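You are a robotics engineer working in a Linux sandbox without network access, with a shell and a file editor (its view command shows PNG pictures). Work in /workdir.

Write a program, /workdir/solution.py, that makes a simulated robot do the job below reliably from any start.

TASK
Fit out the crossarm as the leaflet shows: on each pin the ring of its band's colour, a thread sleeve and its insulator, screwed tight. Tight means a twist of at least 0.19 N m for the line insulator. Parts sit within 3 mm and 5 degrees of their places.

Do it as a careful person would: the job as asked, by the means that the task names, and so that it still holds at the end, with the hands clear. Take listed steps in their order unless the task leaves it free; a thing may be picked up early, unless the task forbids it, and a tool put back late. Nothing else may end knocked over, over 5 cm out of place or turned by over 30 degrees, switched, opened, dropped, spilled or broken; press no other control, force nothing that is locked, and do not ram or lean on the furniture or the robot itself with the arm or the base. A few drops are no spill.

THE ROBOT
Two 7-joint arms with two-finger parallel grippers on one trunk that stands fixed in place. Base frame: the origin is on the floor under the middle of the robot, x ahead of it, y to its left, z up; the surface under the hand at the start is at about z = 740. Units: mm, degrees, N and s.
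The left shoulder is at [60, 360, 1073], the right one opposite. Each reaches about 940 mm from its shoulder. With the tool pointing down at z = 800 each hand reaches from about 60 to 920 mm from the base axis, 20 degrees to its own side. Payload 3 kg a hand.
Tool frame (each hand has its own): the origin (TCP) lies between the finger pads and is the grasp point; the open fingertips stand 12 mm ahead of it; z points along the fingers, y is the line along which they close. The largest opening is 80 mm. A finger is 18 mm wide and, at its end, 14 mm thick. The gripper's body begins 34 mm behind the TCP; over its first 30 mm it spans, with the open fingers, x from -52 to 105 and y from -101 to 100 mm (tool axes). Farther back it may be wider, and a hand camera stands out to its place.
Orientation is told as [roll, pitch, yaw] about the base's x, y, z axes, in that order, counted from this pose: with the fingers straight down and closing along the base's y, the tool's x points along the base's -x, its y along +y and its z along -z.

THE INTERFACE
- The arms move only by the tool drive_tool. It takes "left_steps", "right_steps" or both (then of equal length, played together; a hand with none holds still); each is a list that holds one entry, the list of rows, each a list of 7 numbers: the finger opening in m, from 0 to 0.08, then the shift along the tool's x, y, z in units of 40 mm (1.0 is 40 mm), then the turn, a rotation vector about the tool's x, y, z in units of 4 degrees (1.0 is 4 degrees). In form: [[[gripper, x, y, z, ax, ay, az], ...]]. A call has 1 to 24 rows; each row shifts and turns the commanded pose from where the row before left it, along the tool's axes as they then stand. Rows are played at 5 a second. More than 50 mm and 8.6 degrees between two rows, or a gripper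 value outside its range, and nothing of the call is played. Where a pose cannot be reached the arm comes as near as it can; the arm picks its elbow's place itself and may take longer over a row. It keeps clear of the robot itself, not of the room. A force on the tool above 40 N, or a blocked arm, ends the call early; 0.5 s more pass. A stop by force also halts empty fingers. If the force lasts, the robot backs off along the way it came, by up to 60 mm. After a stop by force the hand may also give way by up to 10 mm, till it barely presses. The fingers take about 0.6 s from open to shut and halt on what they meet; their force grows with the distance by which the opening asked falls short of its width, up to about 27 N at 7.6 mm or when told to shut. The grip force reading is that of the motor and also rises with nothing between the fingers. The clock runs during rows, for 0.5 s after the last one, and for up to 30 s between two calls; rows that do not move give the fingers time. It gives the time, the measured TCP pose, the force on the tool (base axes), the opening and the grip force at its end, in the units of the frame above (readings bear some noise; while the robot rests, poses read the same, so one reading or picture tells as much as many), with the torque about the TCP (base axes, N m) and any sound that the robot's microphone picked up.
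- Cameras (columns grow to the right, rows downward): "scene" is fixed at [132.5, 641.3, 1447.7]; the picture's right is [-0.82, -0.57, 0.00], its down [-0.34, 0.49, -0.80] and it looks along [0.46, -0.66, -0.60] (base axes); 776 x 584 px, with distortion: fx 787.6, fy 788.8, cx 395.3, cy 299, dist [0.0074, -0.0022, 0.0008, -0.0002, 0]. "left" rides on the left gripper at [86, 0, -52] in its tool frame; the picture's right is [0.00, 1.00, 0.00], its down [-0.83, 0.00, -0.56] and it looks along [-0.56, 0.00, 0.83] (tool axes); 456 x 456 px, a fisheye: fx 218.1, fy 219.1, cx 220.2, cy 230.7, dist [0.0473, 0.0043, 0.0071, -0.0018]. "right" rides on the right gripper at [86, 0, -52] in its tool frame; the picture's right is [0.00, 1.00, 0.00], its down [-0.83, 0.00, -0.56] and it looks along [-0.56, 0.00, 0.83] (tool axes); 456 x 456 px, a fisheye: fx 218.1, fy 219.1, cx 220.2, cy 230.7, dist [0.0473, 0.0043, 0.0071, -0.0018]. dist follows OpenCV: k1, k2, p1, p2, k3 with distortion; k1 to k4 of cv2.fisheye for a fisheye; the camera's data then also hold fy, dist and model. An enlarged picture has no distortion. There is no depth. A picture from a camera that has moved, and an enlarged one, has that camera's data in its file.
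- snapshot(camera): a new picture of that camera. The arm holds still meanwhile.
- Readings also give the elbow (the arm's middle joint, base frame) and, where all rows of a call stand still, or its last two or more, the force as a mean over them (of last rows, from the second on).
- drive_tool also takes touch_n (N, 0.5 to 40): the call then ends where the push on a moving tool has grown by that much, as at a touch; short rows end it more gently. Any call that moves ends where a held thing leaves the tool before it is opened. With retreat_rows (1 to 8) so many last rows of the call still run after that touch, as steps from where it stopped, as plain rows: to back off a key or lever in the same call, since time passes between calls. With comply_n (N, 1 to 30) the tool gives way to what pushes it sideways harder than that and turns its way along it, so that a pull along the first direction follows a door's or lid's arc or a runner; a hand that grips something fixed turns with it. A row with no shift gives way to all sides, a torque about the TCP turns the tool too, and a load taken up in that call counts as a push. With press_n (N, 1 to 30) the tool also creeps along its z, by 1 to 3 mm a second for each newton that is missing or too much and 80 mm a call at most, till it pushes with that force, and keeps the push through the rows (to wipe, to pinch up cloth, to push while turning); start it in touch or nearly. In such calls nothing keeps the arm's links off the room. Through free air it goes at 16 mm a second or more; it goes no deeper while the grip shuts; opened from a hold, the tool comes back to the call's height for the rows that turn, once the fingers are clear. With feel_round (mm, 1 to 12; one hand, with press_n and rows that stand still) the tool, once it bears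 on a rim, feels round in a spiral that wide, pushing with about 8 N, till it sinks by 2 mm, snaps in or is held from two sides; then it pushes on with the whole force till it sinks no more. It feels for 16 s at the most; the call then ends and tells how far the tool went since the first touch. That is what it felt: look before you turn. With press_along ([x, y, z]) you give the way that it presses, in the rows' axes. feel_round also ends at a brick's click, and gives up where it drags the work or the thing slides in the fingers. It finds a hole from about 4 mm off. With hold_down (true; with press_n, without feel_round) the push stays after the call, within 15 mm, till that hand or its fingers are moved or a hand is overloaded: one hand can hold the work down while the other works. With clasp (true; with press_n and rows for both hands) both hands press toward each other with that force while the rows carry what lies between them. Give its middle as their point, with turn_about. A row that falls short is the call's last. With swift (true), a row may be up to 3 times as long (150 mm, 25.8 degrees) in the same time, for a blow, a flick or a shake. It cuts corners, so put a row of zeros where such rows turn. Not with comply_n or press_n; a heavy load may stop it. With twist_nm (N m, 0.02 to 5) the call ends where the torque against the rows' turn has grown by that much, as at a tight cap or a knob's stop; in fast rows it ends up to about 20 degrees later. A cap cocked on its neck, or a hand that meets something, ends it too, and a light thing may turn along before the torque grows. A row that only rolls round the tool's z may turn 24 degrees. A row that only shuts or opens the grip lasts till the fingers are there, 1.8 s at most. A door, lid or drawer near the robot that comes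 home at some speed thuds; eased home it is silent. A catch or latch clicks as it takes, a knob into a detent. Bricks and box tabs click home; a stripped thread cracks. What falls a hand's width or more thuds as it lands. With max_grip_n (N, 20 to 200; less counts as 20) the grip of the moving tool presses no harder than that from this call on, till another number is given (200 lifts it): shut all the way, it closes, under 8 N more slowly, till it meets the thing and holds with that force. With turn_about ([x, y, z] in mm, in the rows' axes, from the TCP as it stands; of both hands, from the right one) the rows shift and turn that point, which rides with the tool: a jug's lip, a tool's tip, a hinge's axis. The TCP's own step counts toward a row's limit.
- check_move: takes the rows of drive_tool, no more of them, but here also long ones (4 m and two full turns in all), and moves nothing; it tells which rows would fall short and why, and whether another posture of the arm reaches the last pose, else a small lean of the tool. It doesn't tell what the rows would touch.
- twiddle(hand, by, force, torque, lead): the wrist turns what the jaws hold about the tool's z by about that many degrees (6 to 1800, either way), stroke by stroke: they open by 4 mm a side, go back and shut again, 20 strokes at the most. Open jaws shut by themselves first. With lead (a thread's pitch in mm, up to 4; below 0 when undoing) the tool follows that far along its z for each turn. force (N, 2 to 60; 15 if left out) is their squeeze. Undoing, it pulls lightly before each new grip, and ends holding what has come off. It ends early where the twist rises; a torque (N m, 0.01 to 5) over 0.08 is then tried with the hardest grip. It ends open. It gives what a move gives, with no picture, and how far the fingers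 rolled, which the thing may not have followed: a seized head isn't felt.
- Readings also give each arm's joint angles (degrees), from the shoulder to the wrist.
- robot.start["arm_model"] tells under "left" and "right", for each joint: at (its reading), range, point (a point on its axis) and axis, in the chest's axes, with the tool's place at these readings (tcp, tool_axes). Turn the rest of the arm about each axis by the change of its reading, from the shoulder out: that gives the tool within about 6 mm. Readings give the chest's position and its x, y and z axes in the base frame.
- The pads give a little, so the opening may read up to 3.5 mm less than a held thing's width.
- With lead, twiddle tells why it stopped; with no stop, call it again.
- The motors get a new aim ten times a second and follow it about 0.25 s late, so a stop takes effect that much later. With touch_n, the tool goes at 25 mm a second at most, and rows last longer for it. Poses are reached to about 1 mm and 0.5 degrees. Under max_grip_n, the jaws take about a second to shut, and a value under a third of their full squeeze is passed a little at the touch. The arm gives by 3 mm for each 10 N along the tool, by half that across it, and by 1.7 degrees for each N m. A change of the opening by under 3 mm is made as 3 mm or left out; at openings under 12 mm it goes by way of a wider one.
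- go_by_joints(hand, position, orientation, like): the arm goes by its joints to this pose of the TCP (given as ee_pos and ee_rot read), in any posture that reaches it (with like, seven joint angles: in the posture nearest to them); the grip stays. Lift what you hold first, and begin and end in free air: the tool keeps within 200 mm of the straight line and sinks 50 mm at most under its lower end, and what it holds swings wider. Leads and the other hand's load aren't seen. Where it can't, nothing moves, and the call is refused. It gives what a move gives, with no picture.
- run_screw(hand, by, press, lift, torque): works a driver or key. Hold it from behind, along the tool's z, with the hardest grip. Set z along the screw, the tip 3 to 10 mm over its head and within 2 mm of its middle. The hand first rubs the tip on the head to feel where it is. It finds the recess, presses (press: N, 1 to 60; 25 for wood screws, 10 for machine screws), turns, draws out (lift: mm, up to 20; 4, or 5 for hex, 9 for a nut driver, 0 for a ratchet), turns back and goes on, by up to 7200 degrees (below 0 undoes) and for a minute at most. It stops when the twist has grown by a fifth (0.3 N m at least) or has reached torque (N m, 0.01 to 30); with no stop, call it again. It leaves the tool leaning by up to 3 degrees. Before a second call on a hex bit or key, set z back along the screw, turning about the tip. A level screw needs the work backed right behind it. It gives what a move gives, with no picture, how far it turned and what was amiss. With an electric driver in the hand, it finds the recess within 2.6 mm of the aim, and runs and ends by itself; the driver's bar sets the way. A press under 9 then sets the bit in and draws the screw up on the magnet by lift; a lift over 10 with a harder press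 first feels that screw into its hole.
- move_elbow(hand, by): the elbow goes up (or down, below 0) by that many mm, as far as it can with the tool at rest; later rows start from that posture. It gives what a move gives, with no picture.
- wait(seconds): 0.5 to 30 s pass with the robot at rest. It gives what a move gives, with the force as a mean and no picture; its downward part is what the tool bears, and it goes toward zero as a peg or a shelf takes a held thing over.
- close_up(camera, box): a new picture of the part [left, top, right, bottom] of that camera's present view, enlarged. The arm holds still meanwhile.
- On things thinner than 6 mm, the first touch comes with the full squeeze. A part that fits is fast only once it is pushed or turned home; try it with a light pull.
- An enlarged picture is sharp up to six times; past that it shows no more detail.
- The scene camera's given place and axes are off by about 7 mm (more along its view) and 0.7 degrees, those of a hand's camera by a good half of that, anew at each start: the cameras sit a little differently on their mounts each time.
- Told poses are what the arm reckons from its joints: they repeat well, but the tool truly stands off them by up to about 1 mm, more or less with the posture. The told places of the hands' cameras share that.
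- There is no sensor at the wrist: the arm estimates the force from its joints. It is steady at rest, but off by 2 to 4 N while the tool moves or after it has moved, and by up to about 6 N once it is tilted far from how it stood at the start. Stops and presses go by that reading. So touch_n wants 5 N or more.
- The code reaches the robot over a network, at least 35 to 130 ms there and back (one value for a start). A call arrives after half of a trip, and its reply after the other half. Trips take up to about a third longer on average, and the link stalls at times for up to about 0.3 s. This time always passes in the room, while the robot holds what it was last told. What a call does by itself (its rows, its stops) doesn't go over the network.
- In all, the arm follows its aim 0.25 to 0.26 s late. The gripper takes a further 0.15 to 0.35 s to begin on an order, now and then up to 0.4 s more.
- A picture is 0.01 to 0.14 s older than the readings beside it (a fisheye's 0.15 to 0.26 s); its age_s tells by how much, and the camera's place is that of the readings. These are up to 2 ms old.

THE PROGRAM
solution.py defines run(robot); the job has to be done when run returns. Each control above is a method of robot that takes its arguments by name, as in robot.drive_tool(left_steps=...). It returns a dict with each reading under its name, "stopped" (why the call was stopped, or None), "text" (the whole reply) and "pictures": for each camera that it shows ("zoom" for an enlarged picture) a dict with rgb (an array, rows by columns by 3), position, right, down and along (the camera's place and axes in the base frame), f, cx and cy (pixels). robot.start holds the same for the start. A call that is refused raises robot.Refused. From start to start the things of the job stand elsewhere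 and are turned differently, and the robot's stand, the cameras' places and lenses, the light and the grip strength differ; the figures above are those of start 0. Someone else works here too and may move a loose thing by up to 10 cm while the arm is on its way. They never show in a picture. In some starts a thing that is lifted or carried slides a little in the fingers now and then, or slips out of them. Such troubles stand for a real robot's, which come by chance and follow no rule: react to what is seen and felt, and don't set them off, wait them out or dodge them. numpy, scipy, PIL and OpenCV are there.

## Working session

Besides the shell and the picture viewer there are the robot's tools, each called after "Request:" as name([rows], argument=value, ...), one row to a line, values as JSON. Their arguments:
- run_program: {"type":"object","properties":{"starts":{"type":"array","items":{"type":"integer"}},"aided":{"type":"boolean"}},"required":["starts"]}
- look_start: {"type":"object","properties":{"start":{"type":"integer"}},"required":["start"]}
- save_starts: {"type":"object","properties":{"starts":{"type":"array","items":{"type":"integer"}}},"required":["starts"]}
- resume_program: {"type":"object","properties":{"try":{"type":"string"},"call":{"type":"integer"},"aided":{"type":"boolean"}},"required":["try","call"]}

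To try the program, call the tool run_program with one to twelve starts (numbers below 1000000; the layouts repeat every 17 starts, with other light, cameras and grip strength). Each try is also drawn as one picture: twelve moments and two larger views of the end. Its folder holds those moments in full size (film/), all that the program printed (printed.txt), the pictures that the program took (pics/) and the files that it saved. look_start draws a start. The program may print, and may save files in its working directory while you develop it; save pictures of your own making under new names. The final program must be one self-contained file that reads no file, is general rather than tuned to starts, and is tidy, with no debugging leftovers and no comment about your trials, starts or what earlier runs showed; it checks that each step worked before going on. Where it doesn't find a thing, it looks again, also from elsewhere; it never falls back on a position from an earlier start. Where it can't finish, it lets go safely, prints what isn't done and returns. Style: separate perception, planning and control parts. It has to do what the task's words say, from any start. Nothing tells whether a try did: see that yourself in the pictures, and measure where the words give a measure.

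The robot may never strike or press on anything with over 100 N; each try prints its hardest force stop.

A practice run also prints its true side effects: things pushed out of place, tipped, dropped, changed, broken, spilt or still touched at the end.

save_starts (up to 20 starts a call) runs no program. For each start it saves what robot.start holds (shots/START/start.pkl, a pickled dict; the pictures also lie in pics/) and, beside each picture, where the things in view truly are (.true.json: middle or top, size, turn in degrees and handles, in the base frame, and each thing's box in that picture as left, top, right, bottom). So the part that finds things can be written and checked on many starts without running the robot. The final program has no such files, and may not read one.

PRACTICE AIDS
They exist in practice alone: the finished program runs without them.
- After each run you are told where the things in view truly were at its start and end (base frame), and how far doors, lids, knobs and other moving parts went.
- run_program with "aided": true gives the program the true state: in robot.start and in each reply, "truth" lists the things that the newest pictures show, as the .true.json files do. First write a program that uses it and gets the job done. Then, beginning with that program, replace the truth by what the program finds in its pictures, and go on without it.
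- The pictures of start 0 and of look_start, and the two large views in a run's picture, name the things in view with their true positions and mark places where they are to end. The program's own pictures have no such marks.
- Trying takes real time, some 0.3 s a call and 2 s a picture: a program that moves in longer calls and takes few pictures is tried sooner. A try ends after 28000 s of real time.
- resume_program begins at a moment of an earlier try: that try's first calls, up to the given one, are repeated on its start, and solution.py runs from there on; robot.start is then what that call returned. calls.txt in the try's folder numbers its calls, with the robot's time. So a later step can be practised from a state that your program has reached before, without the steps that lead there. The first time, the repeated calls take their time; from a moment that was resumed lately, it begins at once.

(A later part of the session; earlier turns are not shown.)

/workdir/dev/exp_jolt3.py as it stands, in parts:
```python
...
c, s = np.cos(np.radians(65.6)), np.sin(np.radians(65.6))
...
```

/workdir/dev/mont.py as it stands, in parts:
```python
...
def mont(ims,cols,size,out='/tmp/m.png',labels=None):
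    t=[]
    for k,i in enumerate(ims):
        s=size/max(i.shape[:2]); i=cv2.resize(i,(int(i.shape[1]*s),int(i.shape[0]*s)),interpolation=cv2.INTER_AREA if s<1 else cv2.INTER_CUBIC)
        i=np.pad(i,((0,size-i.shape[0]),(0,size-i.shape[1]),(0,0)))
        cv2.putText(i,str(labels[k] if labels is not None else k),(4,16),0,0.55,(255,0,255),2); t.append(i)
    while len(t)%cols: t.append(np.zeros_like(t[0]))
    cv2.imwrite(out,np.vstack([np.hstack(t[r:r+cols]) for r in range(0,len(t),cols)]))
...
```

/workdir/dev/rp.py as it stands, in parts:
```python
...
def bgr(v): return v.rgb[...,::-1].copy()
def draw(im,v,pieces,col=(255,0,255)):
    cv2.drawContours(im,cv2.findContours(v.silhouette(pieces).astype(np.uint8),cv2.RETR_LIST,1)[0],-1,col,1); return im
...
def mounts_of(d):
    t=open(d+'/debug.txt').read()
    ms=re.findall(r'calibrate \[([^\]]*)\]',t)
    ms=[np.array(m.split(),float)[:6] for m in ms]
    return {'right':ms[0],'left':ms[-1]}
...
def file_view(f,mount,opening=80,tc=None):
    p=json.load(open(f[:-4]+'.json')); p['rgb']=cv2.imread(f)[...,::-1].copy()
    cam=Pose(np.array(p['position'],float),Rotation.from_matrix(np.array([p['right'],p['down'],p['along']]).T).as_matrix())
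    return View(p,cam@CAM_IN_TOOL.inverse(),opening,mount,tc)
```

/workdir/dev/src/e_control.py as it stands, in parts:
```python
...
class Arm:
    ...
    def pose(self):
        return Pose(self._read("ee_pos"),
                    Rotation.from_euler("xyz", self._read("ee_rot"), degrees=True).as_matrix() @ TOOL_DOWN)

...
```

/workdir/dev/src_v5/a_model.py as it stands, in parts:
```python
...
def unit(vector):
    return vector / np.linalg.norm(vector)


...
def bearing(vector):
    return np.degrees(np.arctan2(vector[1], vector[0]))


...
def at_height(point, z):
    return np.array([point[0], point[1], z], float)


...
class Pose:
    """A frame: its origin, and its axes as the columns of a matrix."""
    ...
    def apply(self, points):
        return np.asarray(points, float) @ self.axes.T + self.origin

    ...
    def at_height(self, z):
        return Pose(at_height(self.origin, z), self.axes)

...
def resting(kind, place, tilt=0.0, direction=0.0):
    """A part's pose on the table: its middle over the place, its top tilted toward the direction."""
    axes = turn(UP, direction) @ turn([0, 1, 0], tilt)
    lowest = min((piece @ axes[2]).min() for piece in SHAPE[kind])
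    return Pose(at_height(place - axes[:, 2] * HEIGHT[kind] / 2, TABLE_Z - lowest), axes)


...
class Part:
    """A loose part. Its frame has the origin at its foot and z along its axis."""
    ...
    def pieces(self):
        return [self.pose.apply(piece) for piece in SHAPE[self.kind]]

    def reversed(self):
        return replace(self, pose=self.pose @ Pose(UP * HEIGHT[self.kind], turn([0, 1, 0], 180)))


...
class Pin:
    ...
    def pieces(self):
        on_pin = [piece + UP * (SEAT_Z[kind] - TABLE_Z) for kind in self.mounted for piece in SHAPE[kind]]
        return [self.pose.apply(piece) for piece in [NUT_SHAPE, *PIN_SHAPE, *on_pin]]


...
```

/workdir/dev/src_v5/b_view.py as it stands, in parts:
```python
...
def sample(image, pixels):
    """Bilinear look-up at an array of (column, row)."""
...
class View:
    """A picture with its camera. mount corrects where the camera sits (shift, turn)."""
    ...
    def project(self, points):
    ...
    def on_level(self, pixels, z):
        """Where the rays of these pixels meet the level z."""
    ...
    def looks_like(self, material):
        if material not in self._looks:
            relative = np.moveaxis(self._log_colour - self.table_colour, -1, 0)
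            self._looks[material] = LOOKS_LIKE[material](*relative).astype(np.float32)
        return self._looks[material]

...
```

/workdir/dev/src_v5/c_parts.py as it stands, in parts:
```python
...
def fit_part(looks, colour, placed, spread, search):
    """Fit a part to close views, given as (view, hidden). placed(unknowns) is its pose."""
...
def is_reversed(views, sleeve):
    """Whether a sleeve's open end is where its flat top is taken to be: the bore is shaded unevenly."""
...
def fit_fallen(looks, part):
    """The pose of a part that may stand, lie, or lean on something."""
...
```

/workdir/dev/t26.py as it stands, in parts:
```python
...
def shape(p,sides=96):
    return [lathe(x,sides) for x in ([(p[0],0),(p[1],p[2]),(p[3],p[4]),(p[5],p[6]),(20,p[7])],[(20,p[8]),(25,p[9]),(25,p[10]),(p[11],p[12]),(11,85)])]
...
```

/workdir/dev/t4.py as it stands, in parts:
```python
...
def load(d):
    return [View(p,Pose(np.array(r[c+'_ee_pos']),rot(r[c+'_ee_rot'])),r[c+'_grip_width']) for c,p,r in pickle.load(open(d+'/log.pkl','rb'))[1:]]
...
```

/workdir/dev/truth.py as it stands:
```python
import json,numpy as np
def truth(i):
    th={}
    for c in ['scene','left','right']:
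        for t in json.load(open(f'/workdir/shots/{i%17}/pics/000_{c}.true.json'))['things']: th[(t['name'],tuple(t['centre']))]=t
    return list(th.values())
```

```bash
cd /workdir/dev; cat src/f_job.py; cat wrap.py rp.py
```

```text
# ============================================================================
# The job
# ============================================================================

SURVEY_Z, CLEAR_Z = 1100.0, 1010.0
SURVEY_STOPS = ((480, 380), (700, 340), (670, 80), (460, 100))
PARKING_POSTURE = (-25, -20, 0, 138, 0, 62, -25)
PIN_LOOKS = ((90, 0, 0), (0, -30, 30), (-90, 0, 0))    # yaw, step aside and rise of the tool over a pin
SURVEY_YAWS = (0, 60, -45, 130)
TOUCH_N, DRAG_N, PRESS_N, TIGHT_NM = 6.0, 7.0, 9.0, 0.5
SEAT_TOLERANCE = {"ring": 8.0, "sleeve": 3.5, "insulator": 4.0}     # for heights as the camera measures them
# Lowering onto a pin, in heights over the place of release: its goes as (end, mm per row), each ended by a touch,
# the height above which a part that has stopped is stuck on a rim, and that below which it is on the pin.
# An insulator is let go just short of its thread, which would jolt a hand that holds it as it takes.
LOWERING = {"ring": ([(0, 3)], 20, 25), "sleeve": ([(-4, 3)], 5, 14),
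            "insulator": (3 * [(9, 3)] + 2 * [(4, 1)], 10, 14)}
ROUNDS, GOES_PER_ROUND, CHECKS_PER_LIST = 9, 3, 60


class Job:
    def __init__(self, robot):
        self.link = Link(robot)
        self.arms = {hand: Arm(self.link, hand) for hand in HANDS}
        self.bench, self.upset = None, False
        self.under_way = None       # the move whose part is in the hand
        self.ruled_out = []         # moves that the arms could not follow
        self.out_of_sight = []      # hands, each with a place that it could not get to look at
        self.poor_viewpoints = []   # places of the camera from which a part could not be made out
        self.gave_way = set()       # hands that have looked at a part and left it, since the last move
        self.survey_yaws = itertools.cycle(SURVEY_YAWS)

    # ---- getting about

    def go(self, arm, goal, held=None):
        arm.move(*route(arm.hand, arm.aim, goal, arm.width, Terrain(self.bench.fixed_pieces()), held))

    def park(self, arm):
        """Take an arm up and aside, and put its elbow right. If it cannot rise, it sets off from where it is."""
        def parked():
            return np.linalg.norm(arm.aim.origin - place.origin) < 20

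        place = tool_pose(PARKING_PLACE[arm.hand], 0)
        for height in (SURVEY_Z, CLEAR_Z):
            with suppress(Trouble):
                if not parked():
                    arm.move(arm.aim.at_height(max(arm.aim.origin[2], height)), place)
        if arm.pose.origin[2] < CLEAR_Z - 20:
            raise Trouble(f"the {arm.hand} arm cannot be raised")
        if arm.twisted or not parked():
            arm.straighten(place.origin, PARKING_POSTURE)

    def use(self, hand):
        """The arm of that hand, in a good posture and with the other one out of its way."""
        for arm in self.arms.values():
            if arm.hand != hand:
                self.park(arm)
        if self.arms[hand].twisted:
            self.park(self.arms[hand])
        return self.arms[hand]

    # ---- looking

    def survey(self):
        """Wide views from all over the table, by hand; each survey looks from new sides."""
        views, yaw = {hand: [] for hand in HANDS}, next(self.survey_yaws)
        for hand in HANDS:
            arm = self.use(hand)
            arm.set_opening(80)
            for x, y in SURVEY_STOPS:
                arm.move(*over(arm.aim, tool_pose([x, y * SIDE[hand], SURVEY_Z], -yaw * SIDE[hand]), SURVEY_Z))
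                views[hand].append(arm.wide_view())
        return views

    def learn_bench(self):
        """Find the crossarm and the leaflet, calibrate the cameras on the pins, and find the parts."""
        for _ in SURVEY_YAWS:
            views = self.survey()
            pins = find_pins(views["left"] + views["right"])
            if pins:
                break
        else:
            raise Trouble("the crossarm's pins were not found")
        self.bench = Bench(pins)
        self.bench.leaflet = find_leaflet(views["left"] + views["right"], self.bench.bar)
        for hand in HANDS[::-1]:
            self.learn_pins(self.use(hand))
        for pin in pins:
            pin.pose = next(iter(pin.seen_by.values()), pin.pose)
        for hand in HANDS:
            for view in views[hand]:
                view.set_mount(self.arms[hand].mount)
                note_parts(self.bench, view)
        DBG("parts", [(p.colour, p.middle[:2].round().tolist(), round(float(p.quality), 2)) for p in self.bench.parts])

    def learn_pins(self, arm):
        """Look closely at each pin that the arm can work at, from several sides."""
        looks = []
        for extra in (0, 35, -35):
            for number, pin in enumerate(self.bench.pins):
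                above = at_height(pin.place(), PIN_TOP + 45)
                middle = middle_yaw(arm.hand, above) + extra
                if strain(arm.hand, tool_pose(at_height(above, ABOVE_PIN + 90), middle)) == np.inf:
                    continue
                for yaw, aside, rise in PIN_LOOKS[::(-1) ** number]:
                    pose = tool_pose(above + rise * UP, middle + yaw)
                    pose = pose.shifted(aside * pose.axes[:, 1])
                    if strain(arm.hand, pose) < np.inf:
                        self.go(arm, pose)
                        band = box_corners((-BAND_HALF_LENGTH, -BAR_HALF_WIDTH, BAR_TOP - TABLE_Z),
                                           (BAND_HALF_LENGTH, BAR_HALF_WIDTH, BAR_TOP - TABLE_Z))
                        points = np.vstack([pin.pose.apply(band), at_height(above, PIN_TOP + 8)])
                        looks.append((arm.close_view(points, 10), pin))
            if not looks:
                return
            arm.mount, poses, agree = calibrate(looks, np.zeros(6))
            if agree > 0.55:
                for pin, pose in poses.items():
                    pin.seen_by[arm.hand] = pose
                return

    def search(self):
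        for views in self.survey().values():
            for view in views:
                note_parts(self.bench, view)

    def close_look(self, arm, part):
        view = arm.close_view(np.vstack(part.pieces()), 8 + 0.4 * RADIUS[part.kind])
        return view, view.silhouette(self.bench.fixed_pieces(), grow=4)

    def go_and_face(self, arm, part, near, looks=()):
        """Go to where the hand sees a part well; if it can, to another side than in these looks or in failed ones."""
        def times_tried(pose):
            return sum(np.linalg.norm(pose.apply(CAMERA_IN_TOOL) - place) < 90 for place in tried)

        tried = 2 * [view.camera.origin for view, _ in looks] + self.poor_viewpoints
        terrain = Terrain(self.bench.fixed_pieces())
        for pose in sorted(look_poses(arm.hand, part, near, Terrain(self.bench.pieces(part))), key=times_tried):
            way = route(arm.hand, arm.aim, pose, arm.width, terrain)
            if arm.can_follow(way):
                return arm.move(*way)
        self.out_of_sight.append((arm.hand, part.middle))
        raise Trouble(f"the {part.kind} is out of the {arm.hand} hand's sight")

    def look_again(self, arm, part, looks):
        self.go_and_face(arm, part, arm.aim, looks)
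        return self.close_look(arm, part)

    def examine(self, arm, part, near):
        """Go over a part and measure how it rests; it replaces the one in the bench's list."""
        self.go_and_face(arm, part, near)
        note_parts(self.bench, arm.wide_view())
        alike = [other for other in self.bench.parts if other.colour == part.colour]
        found = min(alike, key=lambda other: np.linalg.norm(other.middle - part.middle), default=None)
        if found is None or np.linalg.norm(found.middle - part.middle) > 60:
            raise Trouble(f"the {part.colour} {part.kind} is no longer where it was")
        self.bench.parts.remove(found)
        looks = [self.close_look(arm, found)]
        fitted = fit_resting(looks, found, [0])
        DBG("examine", part.colour, part.middle - fitted.middle, fitted.middle, fitted.quality, TRUE(fitted.middle))
        if fitted.quality < 0.65:
            looks.append(self.look_again(arm, found, looks))
            fitted = fit_fallen(looks, found)
            DBG("examine2", fitted.middle, fitted.pose.axis, fitted.quality, TRUE(fitted.middle))
            if fitted.quality < 0.35:
                self.poor_viewpoints += [view.camera.origin for view, _ in looks]
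                raise Trouble(f"what looked like the {part.colour} {part.kind} is something else")
        if part.kind == "sleeve":
            if fitted.lies:
                looks.append(self.look_again(arm, fitted, []))
            if is_reversed([view for view, _ in looks], fitted):
                fitted = fitted.reversed()
        self.bench.parts.append(fitted)
        return fitted

    def measure_hold(self, arm, move, held):
        """How a held part now sits in the fingers; the same one if it has not moved."""
        if not arm.holds(move.width):
            raise Trouble(f"the {held.kind} is no longer in the hand")
        seen = fit_held(arm.close_view(arm.pose.apply(np.vstack(held.pieces())), 14), held)
        DBG("hold", held.colour, seen.quality, seen.middle - held.middle, round(angle_between(seen.pose.axis, held.pose.axis)), "MOVED" * (seen is not held), TRUE(arm.pose.apply(held.middle)), round(angle_between(arm.pose.axes @ held.pose.axis, UP)))
        return seen

    def height_on_pin(self, arm, pin, kind):
        """How high the foot of the part of that kind on a pin is; None if three looks show none."""
        place = pin.place(arm.hand)
        above = at_height(place, max(ABOVE_PIN + 30, SEAT_Z[kind] + HEIGHT[kind] + 45))
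        middle = middle_yaw(arm.hand, above)
        yaw = np.clip(wrap(lean_and_yaw(arm.hand, arm.aim)[1] - middle), -120, 120)
        for turned in np.array([0, -60, -120]) * np.sign(yaw) + yaw:
            self.go(arm, tool_pose(above, middle + turned))
            ends = [at_height(place, z) for z in (SEAT_Z[kind], max(SEAT_Z[kind] + HEIGHT[kind] + 15, PIN_TOP))]
            height = height_on_pin(arm.close_view(np.array(ends), RADIUS[kind] + 5), pin.colour_for(kind), place)
            DBG("on pin", kind, height and height - SEAT_Z[kind], TRUE(at_height(place, SEAT_Z[kind] + HEIGHT[kind] / 2), kind))
            if height is not None:
                return height
        return None

    # ---- handling

    def approach(self, arm, move, short_by=0.0):
        arm.set_opening(move.opening)
        self.go(arm, move.above_part)
        if arm.move(move.grip.shifted(short_by * UP), step=5, touch=TOUCH_N + 2):
            raise Trouble(f"the hand met something on its way to the {move.part.kind}")
        arm.settle(move.grip, within=0.6)

    def drag(self, arm, move):
        shift = move.release.origin - move.grip.origin
        self.approach(arm, move, short_by=4)
        DBG("drag", move.part.colour, move.cost, move.opening, shift, TRUE(move.part.middle))
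        arm.wipe(shift, DRAG_N)
        move.part.pose = move.part.pose.shifted(shift)
        DBG("dragged", arm.pose.origin - move.release.origin, arm.force, TRUE(move.part.middle))
        arm.move(arm.aim.at_height(ABOVE_PIN + 30))
        arm.set_opening(80)

    def grasp(self, arm, move):
        """Close the fingers on a part; returns it in the tool's frame."""
        self.approach(arm, move)
        arm.set_opening(0)
        DBG("pick", arm.hand, move.part.colour, move.cost, arm.width, arm.pose.origin - move.grip.origin, round(angle_between(move.grip.axis, -UP)), move.release and round(angle_between(move.release.axis, -UP)), "pin" if move.pin else "raise" if isinstance(move, Raising) else "aside", "cramped" * (move.opening < move.width + 9), TRUE(move.part.middle))
        if not arm.holds(move.width):
            raise Trouble(f"the fingers did not get the {move.part.kind}")
        return replace(move.held, pose=move.held.pose.shifted(arm.pose.local(move.grip.origin) * [1, 0, 1]))

    def hover(self, arm, move, held):
        """Carry a part to above its target, allowing for how it sits in the fingers by then."""
        above = move.target.shifted(move.rise)
        for _ in range(3):
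            self.go(arm, above @ held.pose.inverse(), held)
            before, held = held, self.measure_hold(arm, move, held)
            if held is before:
                break
        arm.settle(above @ held.pose.inverse())
        return held

    def let_go(self, arm, move):
        arm.release(move.opening)
        self.under_way = None
        arm.move(arm.aim.at_height(max(arm.aim.origin[2] + 40, ABOVE_PIN + 30)))

    def put_on_table(self, arm, move, held):
        self.hover(arm, move, held)
        arm.move(arm.aim.shifted(-move.rise), step=5, touch=TOUCH_N)
        self.bench.parts.append(settled(move))
        self.let_go(arm, move)

    def stand_up(self, arm, move):
        arm.move(*move.arc, step=10)
        self.bench.parts.append(settled(move))
        self.let_go(arm, move)

    def lower_onto_pin(self, arm, held):
        """Lower a part that is over its pin, feeling for the pin if it sticks. Tells whether it went on."""
        def short_by():
            return (arm.pose @ held.pose).origin[2] - RELEASE_Z[held.kind]

        goes, stuck_above, on_below = LOWERING[held.kind]
        for end, step in goes:
            if short_by() > end + 1:
                arm.move(arm.aim.shifted((end - short_by()) * UP), step=step, touch=TOUCH_N)
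        DBG("lowered", held.kind, short_by(), arm.force)
        if short_by() > stuck_above:
            arm.feel_down(PRESS_N)
            DBG("felt", held.kind, short_by(), arm.force)
        return short_by() < on_below

    def put_on_pin(self, arm, move, held):
        for _ in range(3):
            held = self.hover(arm, move, held)
            if self.lower_onto_pin(arm, held):
                return self.let_go(arm, move)
        raise Trouble(f"the {held.kind} did not go onto the {move.pin.colour} pin")

    def screw_tight(self, arm, pin, height):
        """Turn the insulator on a pin home. Tells whether the twist rose as asked."""
        half_way = SEAT_Z["insulator"] + THREAD_LENGTH / 2
        move = grasp_on_pin(arm.hand, pin, "insulator", height or half_way)
        if height and height > half_way:
            self.approach(arm, move)
        else:
            # It may have dropped past the start of the thread: it takes there when it is drawn up.
            self.grasp(arm, move)
            arm.draw_up(THREAD_LENGTH + 1, TOUCH_N + 2)
            DBG("drawn up", arm.pose.origin[2] - move.grip.origin[2])
        tight = any(arm.twiddle(move.opening, 360 * THREAD_LENGTH / THREAD_PITCH, TIGHT_NM) for _ in range(3))
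        self.let_go(arm, move)
        return tight

    def recover(self):
        """Leave both hands empty and raised; a part that is still held goes back to where it came from."""
        move = self.under_way
        for arm in self.arms.values():
            arm.lose_aim()
            if move and move.hand == arm.hand and arm.holds(move.width):
                if arm.shaken:
                    self.park(arm)
                self.put_on_table(arm, replace(move, release=move.grip, pin=None), move.held)
            if arm.opening == 0:
                arm.set_opening(min(arm.width + 20, 80))
            if arm.aim.origin[2] < CLEAR_Z - 10:
                arm.move(arm.aim.at_height(CLEAR_Z))
                arm.set_opening(80)
                if self.bench:
                    note_parts(self.bench, arm.wide_view())
        self.under_way = None

    # ---- the steps

    def is_open(self, move):
        """Whether nothing that was tried so far speaks against a move."""
        return not any(map(move.is_like, self.ruled_out)) and not any(
            hand == move.hand and np.linalg.norm(place - move.part.middle) < 20 for hand, place in self.out_of_sight)

    def options(self, pin, kind):
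        """Lists of moves toward getting a part of that kind onto a pin, the best list first."""
        for part in candidates(self.bench, pin, kind):
            for moves in plans(self.bench, part, pin):
                yield list(filter(self.is_open, moves))

    def choose(self, arm, part, options):
        """The best move with this part that the arm can follow. Only once does it give way to another arm or part."""
        def elsewhere(move):
            return move.part is not part or move.hand != arm.hand

        terrain = Terrain(self.bench.fixed_pieces())
        for moves in options:
            if arm.hand in self.gave_way:
                moves = itertools.filterfalse(elsewhere, moves)
            for move in sorted(moves, key=lambda move: move.cost + 6 * elsewhere(move))[:CHECKS_PER_LIST]:
                if elsewhere(move):
                    return None
                if arm.can_follow(move.course(arm.aim, terrain)):
                    return move
                self.ruled_out.append(move)
        return None

    def bring(self, pin, kind):
        """One move toward getting a part onto a pin; it may as well end on the table."""
        first = next(itertools.chain.from_iterable(self.options(pin, kind)), None)
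        if first is None:
            self.ruled_out, self.out_of_sight = [], []
            self.search()
            raise Trouble(f"no {pin.colour_for(kind)} {kind} was found that can be taken")
        arm = self.use(first.hand)
        part = self.examine(arm, first.part, first.grip)
        move = self.choose(arm, part, self.options(pin, kind))
        if move is None:
            DBG("no move")
            return self.gave_way.add(arm.hand)
        self.gave_way.clear()
        if isinstance(move, Drag):
            return self.drag(arm, move)
        held = self.grasp(arm, move)
        self.bench.parts.remove(part)
        self.under_way = move
        if isinstance(move, Raising):
            return self.stand_up(arm, move)
        if move.pin is None:
            return self.put_on_table(arm, move, held)
        try:
            self.put_on_pin(arm, move, held)
        finally:
            if not arm.holds(move.width) and np.linalg.norm((arm.pose.origin - pin.place())[:2]) < 40:
                pin.mounted.append(kind)

    def finish(self, pin, kind):
        """See to it that the part on a pin is seated, and an insulator tight."""
        reach_from = SHOULDER if kind == "insulator" else {hand: arm.aim.origin for hand, arm in self.arms.items()}
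        arm = self.use(min(pin.seen_by, key=lambda hand: np.linalg.norm(reach_from[hand] - pin.place())))
        height, ready = self.height_on_pin(arm, pin, kind), True
        if kind == "insulator":
            try:
                ready = self.screw_tight(arm, pin, height)
            finally:
                if height is None and arm.opening == 0 and arm.width < GRIP_WIDTH["sleeve"] + 4:
                    pin.mounted.remove(kind)
            height = self.height_on_pin(arm, pin, kind) or SEAT_Z[kind]
        elif height is None:
            pin.mounted.remove(kind)
            raise Trouble(f"the {kind} is not on the pin")
        elif height > SEAT_Z[kind] + SEAT_TOLERANCE[kind]:
            move = grasp_on_pin(arm.hand, pin, kind, max(height, RELEASE_Z[kind]))
            self.lower_onto_pin(arm, self.grasp(arm, move))
            self.let_go(arm, move)
        if not ready or height > SEAT_Z[kind] + SEAT_TOLERANCE[kind]:
            raise Trouble(f"the {kind} is not home yet")
        pin.done.append(kind)

    def work_on(self, pin, kind):
        if kind not in pin.mounted:
            self.bring(pin, kind)
        if kind in pin.mounted:
            self.finish(pin, kind)

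    def stand_clear(self):
        for arm in self.arms.values():
            self.park(arm)

    def attempt(self, action, *arguments):
        """Do something, after clearing up whatever went wrong before. Tells whether it went well."""
        try:
            if self.upset:
                self.recover()
            self.upset = False
            action(*arguments)
        except (Trouble, ValueError, cv2.error) as trouble:
            print(f"setback: {trouble}")
            DBG("TROUBLE", action.__name__, [getattr(a, "colour", a) for a in arguments], trouble, "" if isinstance(trouble, Trouble) else _tb.format_exc())
            self.upset = True
        return not self.upset

    def do(self):
        """Returns what is left undone."""
        if any(self.attempt(self.learn_bench) for _ in range(3)):
            for (step, kind), _, pin in itertools.product(enumerate(STEPS), range(ROUNDS), self.bench.pins):
                for _ in range(GOES_PER_ROUND):
                    if len(pin.done) == step:
                        self.attempt(self.work_on, pin, kind)
            undone = [f"the {kind} on the {pin.colour} pin"
                      for kind in STEPS for pin in self.bench.pins if kind not in pin.done]
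        else:
            undone = ["all of it"]
        any(self.attempt(self.stand_clear) for _ in range(3))
        return undone


def run(robot):
    undone = Job(robot).do()
    print("not done: " + ", ".join(undone) if undone else "done")


# ---- development wrapper
import pickle as _pk, sys as _sys, time as _time, traceback as _tb
class _Logged:
    def __init__(s, robot):
        s._r = robot; s.start = robot.start; s.Refused = robot.Refused; s.log = [("start", {}, s._slim(robot.start))]
    def _slim(s, r):
        r = dict(r); r["pictures"] = {c: {k: v for k, v in p.items() if k != "rgb"} for c, p in r.get("pictures", {}).items()}; return r
    def __getattr__(s, name):
        def f(**k):
            try: r = getattr(s._r, name)(**k)
            except s.Refused as e:
                s.log.append((name, k, {"refused": str(e)})); raise
            s.log.append((name, k, s._slim(r))); return r
        return f
_run = run
_L = None
def DBG(*a):
    _f.write("[%d] " % (len(_L.log) - 1) + " ".join(str(np.round(x, 2)) if isinstance(x, (np.ndarray, float, np.floating)) else str(x) for x in a) + "\n"); _f.flush()
def run(robot):
    global _L, _f
    _L = _Logged(robot); _f = open("debug.txt", "w")
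    try: _run(_L)
    finally: _pk.dump(_L.log, open("calls.pkl", "wb"))
def TRUE(point, kind=""):
    th = [t for t in _L.log[-1][2].get("truth", []) if kind in t["name"]]
    if not th: return "T:-"
    t = min(th, key=lambda t: np.linalg.norm(np.array(t["centre"]) - point))
    return "T:%s/%s" % (np.round(np.array(t["centre"]) - point, 1).tolist(), t["tilt"])
Arm.force = property(lambda s: s._read("contact_force"))
import glob,pickle,time,sys,os
from mont import mont
from truth import truth
def DBG(*a): pass
def TRUE(*a): pass
for f in sorted(glob.glob('/workdir/dev/src/*.py')): exec(compile(open(f).read(),f,'exec'))
np.set_printoptions(precision=3,suppress=True,linewidth=170)
def rot(rpy): return Rotation.from_euler('xyz',rpy,degrees=True).as_matrix()@TOOL_DOWN
def calls(d):
    log=pickle.load(open(d+'/calls.pkl','rb'))
    files={}
    for f in sorted(glob.glob(d+'/pics/*.png'),key=lambda f:int(os.path.basename(f).split('_')[0])): files.setdefault(f[:-4].split('_')[-1],[]).append(f)
    for i,(n,k,r) in enumerate(log):
        for c,p in r.get('pictures',{}).items():
            p['file']=files[c].pop(0); p['rgb']=cv2.imread(p['file'])[...,::-1].copy()
    return log
def views_of(d,mounts=None):
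    out={};tc={}
    for i,(n,k,r) in enumerate(calls(d)):
        if 'left_ee_pos' in r: last=r
        if n in('snapshot','close_up') and k['camera']!='scene':
            h=k['camera'];p=list(r['pictures'].values())[0]
            v=View(p,Pose(np.array(last[h+'_ee_pos']),rot(last[h+'_ee_rot'])),last[h+'_grip_width'],mounts[h] if mounts else np.zeros(6),tc.get(h) if n=='close_up' else None)
            tc[h]=v.table_colour; v.hand=h; v.call=i; out[i]=v
    return out
COL={'yellow':(0,255,255),'green':(0,255,0),'blue':(255,0,0),'red':(0,0,255),'orange':(0,140,255),'brown':(20,50,120),'white':(255,255,255)}
def classes(v):
    o=np.zeros_like(v.rgb)
    for k in list(COL)[::-1]: o[v.looks_like(k)>.5]=COL[k]
    return o
def bgr(v): return v.rgb[...,::-1].copy()
def draw(im,v,pieces,col=(255,0,255)):
    cv2.drawContours(im,cv2.findContours(v.silhouette(pieces).astype(np.uint8),cv2.RETR_LIST,1)[0],-1,col,1); return im
import re
def mounts_of(d):
    t=open(d+'/debug.txt').read()
    ms=re.findall(r'calibrate \[([^\]]*)\]',t)
    ms=[np.array(m.split(),float)[:6] for m in ms]
    return {'right':ms[0],'left':ms[-1]}
def dbg(d,key):
    return [(int(l[1:l.index(']')]),l.strip()) for l in open(d+'/debug.txt') if l.startswith('[') and l.split(' ',1)[1].startswith(key)]
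def holds(name):
    for o in pickle.load(open('/workdir/dev/holds_%s.pkl'%name,'rb')):
        p,a,b,w,m,tc=o['view']; yield {**o,'view':View(p,Pose(a,b),w,m,tc),'hold':Pose(*o['hold'])}
import json
CAM_IN_TOOL=Pose(np.array([86.,0,-52]),Rotation.from_matrix(np.array([[0,1,0],[-.83,0,-.56],[-.56,0,.83]]).T).as_matrix())
def file_view(f,mount,opening=80,tc=None):
    p=json.load(open(f[:-4]+'.json')); p['rgb']=cv2.imread(f)[...,::-1].copy()
    cam=Pose(np.array(p['position'],float),Rotation.from_matrix(np.array([p['right'],p['down'],p['along']]).T).as_matrix())
    return View(p,cam@CAM_IN_TOOL.inverse(),opening,mount,tc)
```

```bash
cd /workdir/dev; cp -r src src_v6; cat t33.py t34.py t35.py; ls ../runs | tail -40; ls ../runs/048_start200 ../runs/048_start200/pics | head -30
```

```text
import pickle,sys,numpy as np
log=pickle.load(open('/workdir/runs/'+sys.argv[1]+'/calls.pkl','rb'))
for i in range(int(sys.argv[2]),int(sys.argv[3])+1):
    n,k,r=log[i]
    if n in('close_up','snapshot'): continue
    h='right' if 'right_steps' in k or k.get('hand')=='right' else 'left'
    ex=[l[:200] for l in r.get('text','').split('\n') if not l.startswith(('left_','right_','chest','time_s','left joints','right joints','stops so','picture'))]
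    if n=='check_move': print(i,n,ex); continue
    print(i,n[:5],h[0],len(k.get(h+'_steps',[[]])[0]),np.round(r[h+'_ee_pos']).astype(int),np.round(r[h+'_ee_rot']).astype(int),np.round(r[h+'_joint angles']).astype(int),r[h+'_grip_width'],ex or '')
from rp import *
ims=[];labs=[];data=[]
for d in sorted(glob.glob('/workdir/runs/02[34]_*')):
    B=[(c,l) for c,l in dbg(d,'bore') if abs(float(l.split()[2]))<0.75]
    if not B: continue
    vs=views_of(d,mounts_of(d)); E=dbg(d,'examine2')
    for c,l in B:
        e=[x for x in E if x[0]<=c][-1][1]; nums=re.findall(r'\[([^\]]*)\]',e)
        mid=np.array(nums[1].split(),float); ax=unit(np.array(nums[2].split(),float))
        part=Part('orange',resting('sleeve',mid,90,bearing(ax)))
        use=[vs[k] for k in sorted(vs) if c-5<=k<=c and 'model' not in vs[k].picture]
        data.append((d[-12:],c,use,part))
        v=vs[c]; p=v.project(part.middle).astype(int); r=int(24*v.pixels_per_mm(part.middle))
        ims.append(bgr(v)[max(p[1]-r,0):p[1]+r,max(p[0]-r,0):p[0]+r]); labs.append(' '.join(l.split()[2:]))
pickle.dump([(a,b,[(v.picture,v.tool.origin,v.tool.axes,v.opening,v.camera.origin,v.camera.axes,v.table_colour) for v in u],p.pose.origin,p.pose.axes) for a,b,u,p in data],open('bores.pkl','wb'))
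mont(ims,7,200,labels=labs)
from rp import *
def score(views,sleeve):
    facing=lambda view: unit(view.camera.origin - sleeve.middle) @ sleeve.pose.axis
    view = max(views, key=lambda view: abs(facing(view))); top=facing(view)>0
    out=[]
    for radii in ((2,4,6),(2,4,5.5,7)):
        disc=lathe([(r,31.*top) for r in radii],24)
        b=np.log(sample(view.smooth,view.project(sleeve.pose.apply(disc)))[:,0]+6)
        A=np.c_[disc[:,:2],np.ones(len(disc))]
        res=b-A@np.linalg.lstsq(A,b,rcond=None)[0]
        out+=[b.std(),res.std()]
    return top,np.round(out,3)
R=[]
for a,c,u,o,ax in pickle.load(open('bores.pkl','rb')):
    vs=[]
    for p,to,ta,op,co,ca,tc in u:
        v=View(p,Pose(to,ta),op,table_colour=tc); v.camera=Pose(co,ca); vs.append(v)
    R.append(score(vs,Part('orange',Pose(o,ax))))
# standing ones
for d in sorted(glob.glob('/workdir/runs/022_*')):
    vs=views_of(d,mounts_of(d)); S=[]
    for c,l in dbg(d,'examine orange'):
        mid=np.array(re.findall(r'\[([^\]]*)\]',l)[2].split(),float)
        S.append(score([vs[c]],Part('orange',resting('sleeve',mid)))[1])
    print(d[-7:],np.max(S,0))
for t in (0,1):
    a=np.array([r[1] for r in R if r[0]==t]); print('top' if t else 'open',len(a),a.min(0),a.max(0))
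048_start201
048_start202
048_start203
048_start204
048_start205
048_start206
048_start207
048_start208
048_start209
048_start210
048_start211
049_start200
049_start201
049_start202
050_start202
051_start202
052_start202
053_start202
054_start202
055_start202
056_start202
057_start202
058_start202
059_start202
060_start202
061_start202
062_start202
063_start202
064_start202
065_start200
065_start201
065_start202
065_start212
065_start213
065_start214
066_start213
067_start213
068_start213
069_start213
070_start213
../runs/048_start200:
calls.txt
film
film.png
pics
printed.txt
solution.py

../runs/048_start200/pics:
000_left.json
000_left.png
000_right.json
000_right.png
000_scene.json
000_scene.png
003_left.json
003_left.png
006_left.json
006_left.png
008_left.json
008_left.png
010_left.json
010_left.png
014_right.json
014_right.png
016_right.json
016_right.png
019_right.json
019_right.png
021_right.json
```

```bash
cd /workdir/runs; grep -h "bore" */debug.txt | awk '{f=$3<0?-$3:$3; if (f<0.8) print}' | wc -l; grep "bore" */debug.txt | awk '{f=$3<0?-$3:$3; if (f<0.8) print}' | tail -60
```

```text
34
023_start11/debug.txt:[230] bore -0.62 0.77
023_start11/debug.txt:[282] bore -0.61 0.57
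023_start11/debug.txt:[335] bore 0.62 0.96
023_start20/debug.txt:[240] bore -0.61 0.72
023_start20/debug.txt:[334] bore 0.55 0.98
023_start20/debug.txt:[357] bore 0.61 0.99
023_start20/debug.txt:[364] bore 0.6 0.99
023_start20/debug.txt:[385] bore -0.61 0.48
023_start21/debug.txt:[232] bore 0.58 0.94
023_start21/debug.txt:[266] bore 0.6 0.97
023_start21/debug.txt:[319] bore 0.56 0.99
024_start11/debug.txt:[229] bore -0.56 0.89
024_start11/debug.txt:[304] bore -0.59 0.61
024_start11/debug.txt:[357] bore 0.62 0.97
024_start11/debug.txt:[388] bore -0.55 0.8
024_start19/debug.txt:[242] bore 0.61 0.97
024_start22/debug.txt:[159] bore -0.55 0.82
024_start22/debug.txt:[181] bore -0.58 0.78
024_start22/debug.txt:[262] bore -0.56 0.49
024_start23/debug.txt:[196] bore -0.57 0.41
024_start23/debug.txt:[248] bore -0.51 0.86
025_start34/debug.txt:[187] bore 0.56 6.3 2.8
025_start34/debug.txt:[205] bore -0.6 8.4 1.8
025_start34/debug.txt:[251] bore 0.6 2.8 0.6
025_start37/debug.txt:[226] bore 0.56 4.2 1.2
042_start60/debug.txt:[165] bore 0.58 1.5 0.7
042_start60/debug.txt:[190] bore -0.58 28.6 8.3
042_start63/debug.txt:[173] bore -0.58 13.2 3.7
042_start63/debug.txt:[197] bore -0.53 10.0 2.6
044_start103/debug.txt:[205] bore 0.79 7.0 4.0
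047_start112/debug.txt:[165] bore 0.61 2.2 0.9
047_start112/debug.txt:[226] bore -0.6 19.8 4.7
065_start200/debug.txt:[191] bore -0.57 14.3 3.2
065_start200/debug.txt:[221] bore -0.58 14.0 3.7
```

```bash
cd /workdir/dev; cat mont.py; cat > t60.py <<'E'
from rp import *
ims=[];labs=[]
for a,c,u,o,ax in pickle.load(open('bores.pkl','rb')):
    part=Part('orange',Pose(o,ax))
    for p,to,ta,op,co,ca,tc in u:
        v=View(p,Pose(to,ta),op,table_colour=tc); v.camera=Pose(co,ca)
        f=unit(v.camera.origin-part.middle)@part.pose.axis
        if abs(f)<0.4: continue
        # rectified end face
        g=np.stack(np.meshgrid(np.linspace(-13,13,100),np.linspace(-13,13,100)),-1)
        pts=np.concatenate([g[...,::-1],np.full((100,100,1),31.*(f>0))],-1)
        ims.append(sample(v.rgb[...,::-1].copy(),v.project(part.pose.apply(pts)))); labs.append('%.2f'%f)
for n in (224,227,231):
    ims.append(cv2.imread('/workdir/runs/048_start200/pics/%d_zoom.png'%n)); labs.append(str(n))
mont(ims,9,150,labels=labs)
E
python3 t60.py
```

```text
import sys,cv2,numpy as np,pickle
def mont(ims,cols,size,out='/tmp/m.png',labels=None):
    t=[]
    for k,i in enumerate(ims):
        s=size/max(i.shape[:2]); i=cv2.resize(i,(int(i.shape[1]*s),int(i.shape[0]*s)),interpolation=cv2.INTER_AREA if s<1 else cv2.INTER_CUBIC)
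        i=np.pad(i,((0,size-i.shape[0]),(0,size-i.shape[1]),(0,0)))
        cv2.putText(i,str(labels[k] if labels is not None else k),(4,16),0,0.55,(255,0,255),2); t.append(i)
    while len(t)%cols: t.append(np.zeros_like(t[0]))
    cv2.imwrite(out,np.vstack([np.hstack(t[r:r+cols]) for r in range(0,len(t),cols)]))
if __name__=='__main__':
    log=pickle.load(open(sys.argv[1]+'/log.pkl','rb')); ids=eval(sys.argv[2]) if sys.argv[2]!='all' else range(len(log))
    mont([log[i][1]['rgb'][...,::-1].copy() for i in ids],int(sys.argv[3]),int(sys.argv[4]),labels=list(ids))
```

View /tmp/m.png

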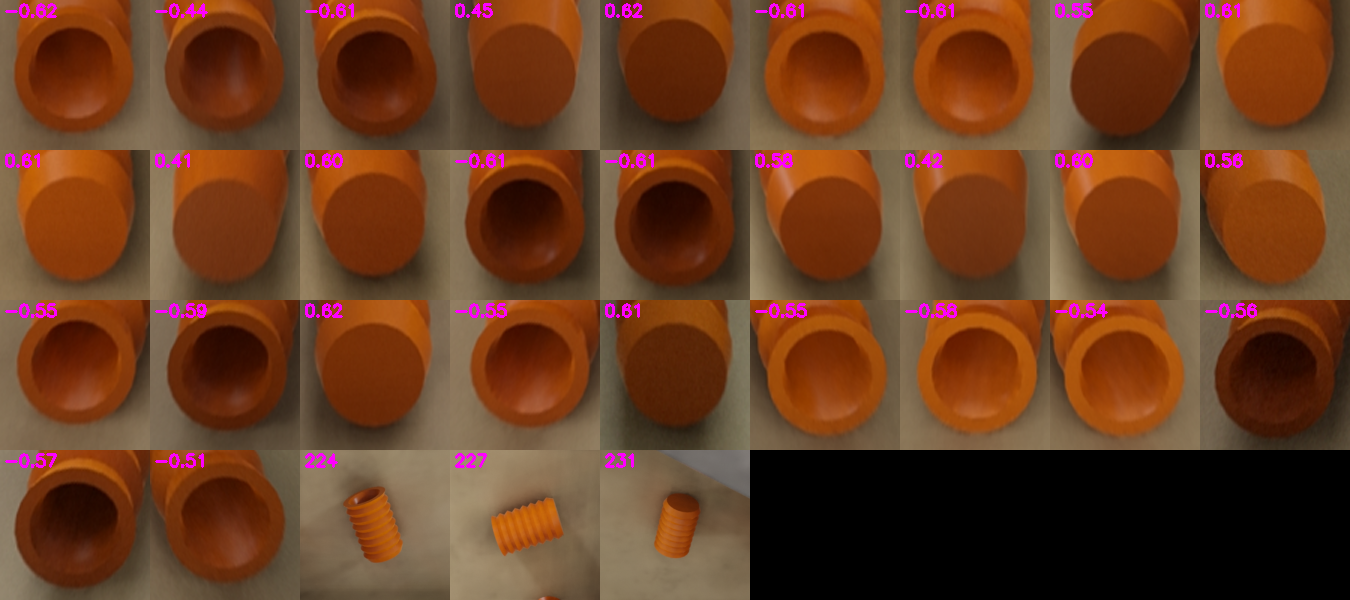

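```bash
cd /workdir/dev; sed -n '185,200p' ../runs/048_start200/calls.txt | cut -c1-200; cat > t61.py <<'E'
from rp import *
M=mounts_of('/workdir/runs/065_start200')
d='/workdir/runs/048_start200/pics/'
import builtins
print(sorted(os.path.basename(f) for f in glob.glob(d+'2[23]*.png')))
def DBG(*a): print(*a)
for hand in HANDS:
    w=[f for f in sorted(glob.glob(d+'22*_%s.png'%hand))]
    print(hand,w)
E
python3 t61.py
```

```text
185 330.5 s drive_tool
186 330.6 s snapshot
187 331.5 s check_move
188 333.8 s drive_tool
189 333.9 s snapshot
190 334.1 s close_up
191 334.3 s check_move
192 337.7 s drive_tool
193 337.8 s close_up
194 338.5 s check_move
195 341.1 s drive_tool
196 341.2 s close_up
197 341.9 s check_move
198 343.1 s drive_tool
199 345.7 s drive_tool
200 350.3 s drive_tool
['220_left.png', '223_left.png', '224_zoom.png', '227_zoom.png', '231_zoom.png', '239_zoom.png']
left ['/workdir/runs/048_start200/pics/220_left.png', '/workdir/runs/048_start200/pics/223_left.png']
right []
```

```bash
cd /workdir/dev; cat > t61.py <<'E'
from rp import *
import rp
M=mounts_of('/workdir/runs/065_start200')['left']
d='/workdir/runs/048_start200/pics/'
rp.DBG=lambda *a: print(*a)
w=file_view(d+'223_left.png',M)
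vs=[file_view(d+'%d_zoom.png'%n,M,tc=w.table_colour) for n in (224,227,231)]
v=vs[0]
ys,xs=np.nonzero(v.looks_like('orange')>.5)
place=v.on_level(np.array([np.median(xs),np.median(ys)]),750.)
for dx,dy in ((0,0),(4,0),(0,4),(-4,0),(0,-4)):
    part=Part('orange',resting('sleeve',place+[dx,dy,0]))
    looks=[(x,np.zeros(x.rgb.shape[:2],bool)) for x in vs]
    f=fit_fallen(looks[:2],part)
    print(f.middle,f.pose.axis,f.quality,[round(unit(x.camera.origin-f.middle)@f.pose.axis,2) for x in vs], is_reversed(vs,f), is_reversed(vs[:1],f))
    for g in (f,f.reversed()):
        r=fit_part(looks,'orange',lambda c: resting('sleeve',g.middle+at_height(c,0),90,bearing(g.pose.axis)+c[2]),(15,15,20),3)
        print('   ',r.middle,r.pose.axis,r.quality)
ims=[]
for x in vs: ims.append(draw(bgr(x),x,f.pieces()))
for x in vs:
    ff=unit(x.camera.origin-f.middle)@f.pose.axis
    g=np.stack(np.meshgrid(np.linspace(-13,13,100),np.linspace(-13,13,100)),-1)
    pts=np.concatenate([g[...,::-1],np.full((100,100,1),31.*(ff>0))],-1)
    ims.append(sample(x.rgb[...,::-1].copy(),x.project(f.pose.apply(pts))))
mont(ims,3,350)
E
python3 t61.py
```

```text
bore 0.5858192422109842 6.9 1.5
bore -0.3648551372223685 21.2 8.1
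[546.956 109.51  750.4  ] [0.945 0.328 0.   ] 0.8055555555555556 [np.float64(-0.36), np.float64(0.1), np.float64(0.59)] True False
    [547.104 109.204 750.4  ] [0.942 0.335 0.   ] 0.8629629629629629
    [546.706 109.085 750.4  ] [-0.945 -0.327  0.   ] 0.7888888888888889
bore 0.5858572595933352 6.9 1.5
bore -0.3648186176721676 21.2 8.1
[546.953 109.511 750.4  ] [0.945 0.328 0.   ] 0.8166666666666667 [np.float64(-0.36), np.float64(0.1), np.float64(0.59)] True False
    [547.103 109.205 750.4  ] [0.942 0.335 0.   ] 0.8629629629629629
    [546.706 109.085 750.4  ] [-0.945 -0.327  0.   ] 0.7888888888888889
bore 0.5858551469499181 6.9 1.5
bore -0.36482188959678147 21.2 8.1
[546.956 109.509 750.4  ] [0.945 0.328 0.   ] 0.8055555555555556 [np.float64(-0.36), np.float64(0.1), np.float64(0.59)] True False
    [547.103 109.203 750.4  ] [0.942 0.335 0.   ] 0.8629629629629629
    [546.706 109.086 750.4  ] [-0.945 -0.327  0.   ] 0.7888888888888889
bore 0.5858473477075821 6.9 1.5
bore -0.3648291188907364 21.2 8.1
[546.955 109.511 750.4  ] [0.945 0.328 0.   ] 0.8055555555555556 [np.float64(-0.36), np.float64(0.1), np.float64(0.59)] True False
    [547.104 109.204 750.4  ] [0.942 0.335 0.   ] 0.8629629629629629
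    [546.706 109.085 750.4  ] [-0.945 -0.327  0.   ] 0.7888888888888889
bore 0.5858268948470252 6.9 1.5
bore -0.3648480781234994 21.2 8.1
[546.955 109.511 750.4  ] [0.945 0.328 0.   ] 0.8111111111111111 [np.float64(-0.36), np.float64(0.1), np.float64(0.59)] True False
    [547.104 109.204 750.4  ] [0.942 0.335 0.   ] 0.8629629629629629
    [546.703 109.084 750.4  ] [-0.945 -0.327  0.   ] 0.7888888888888889
```

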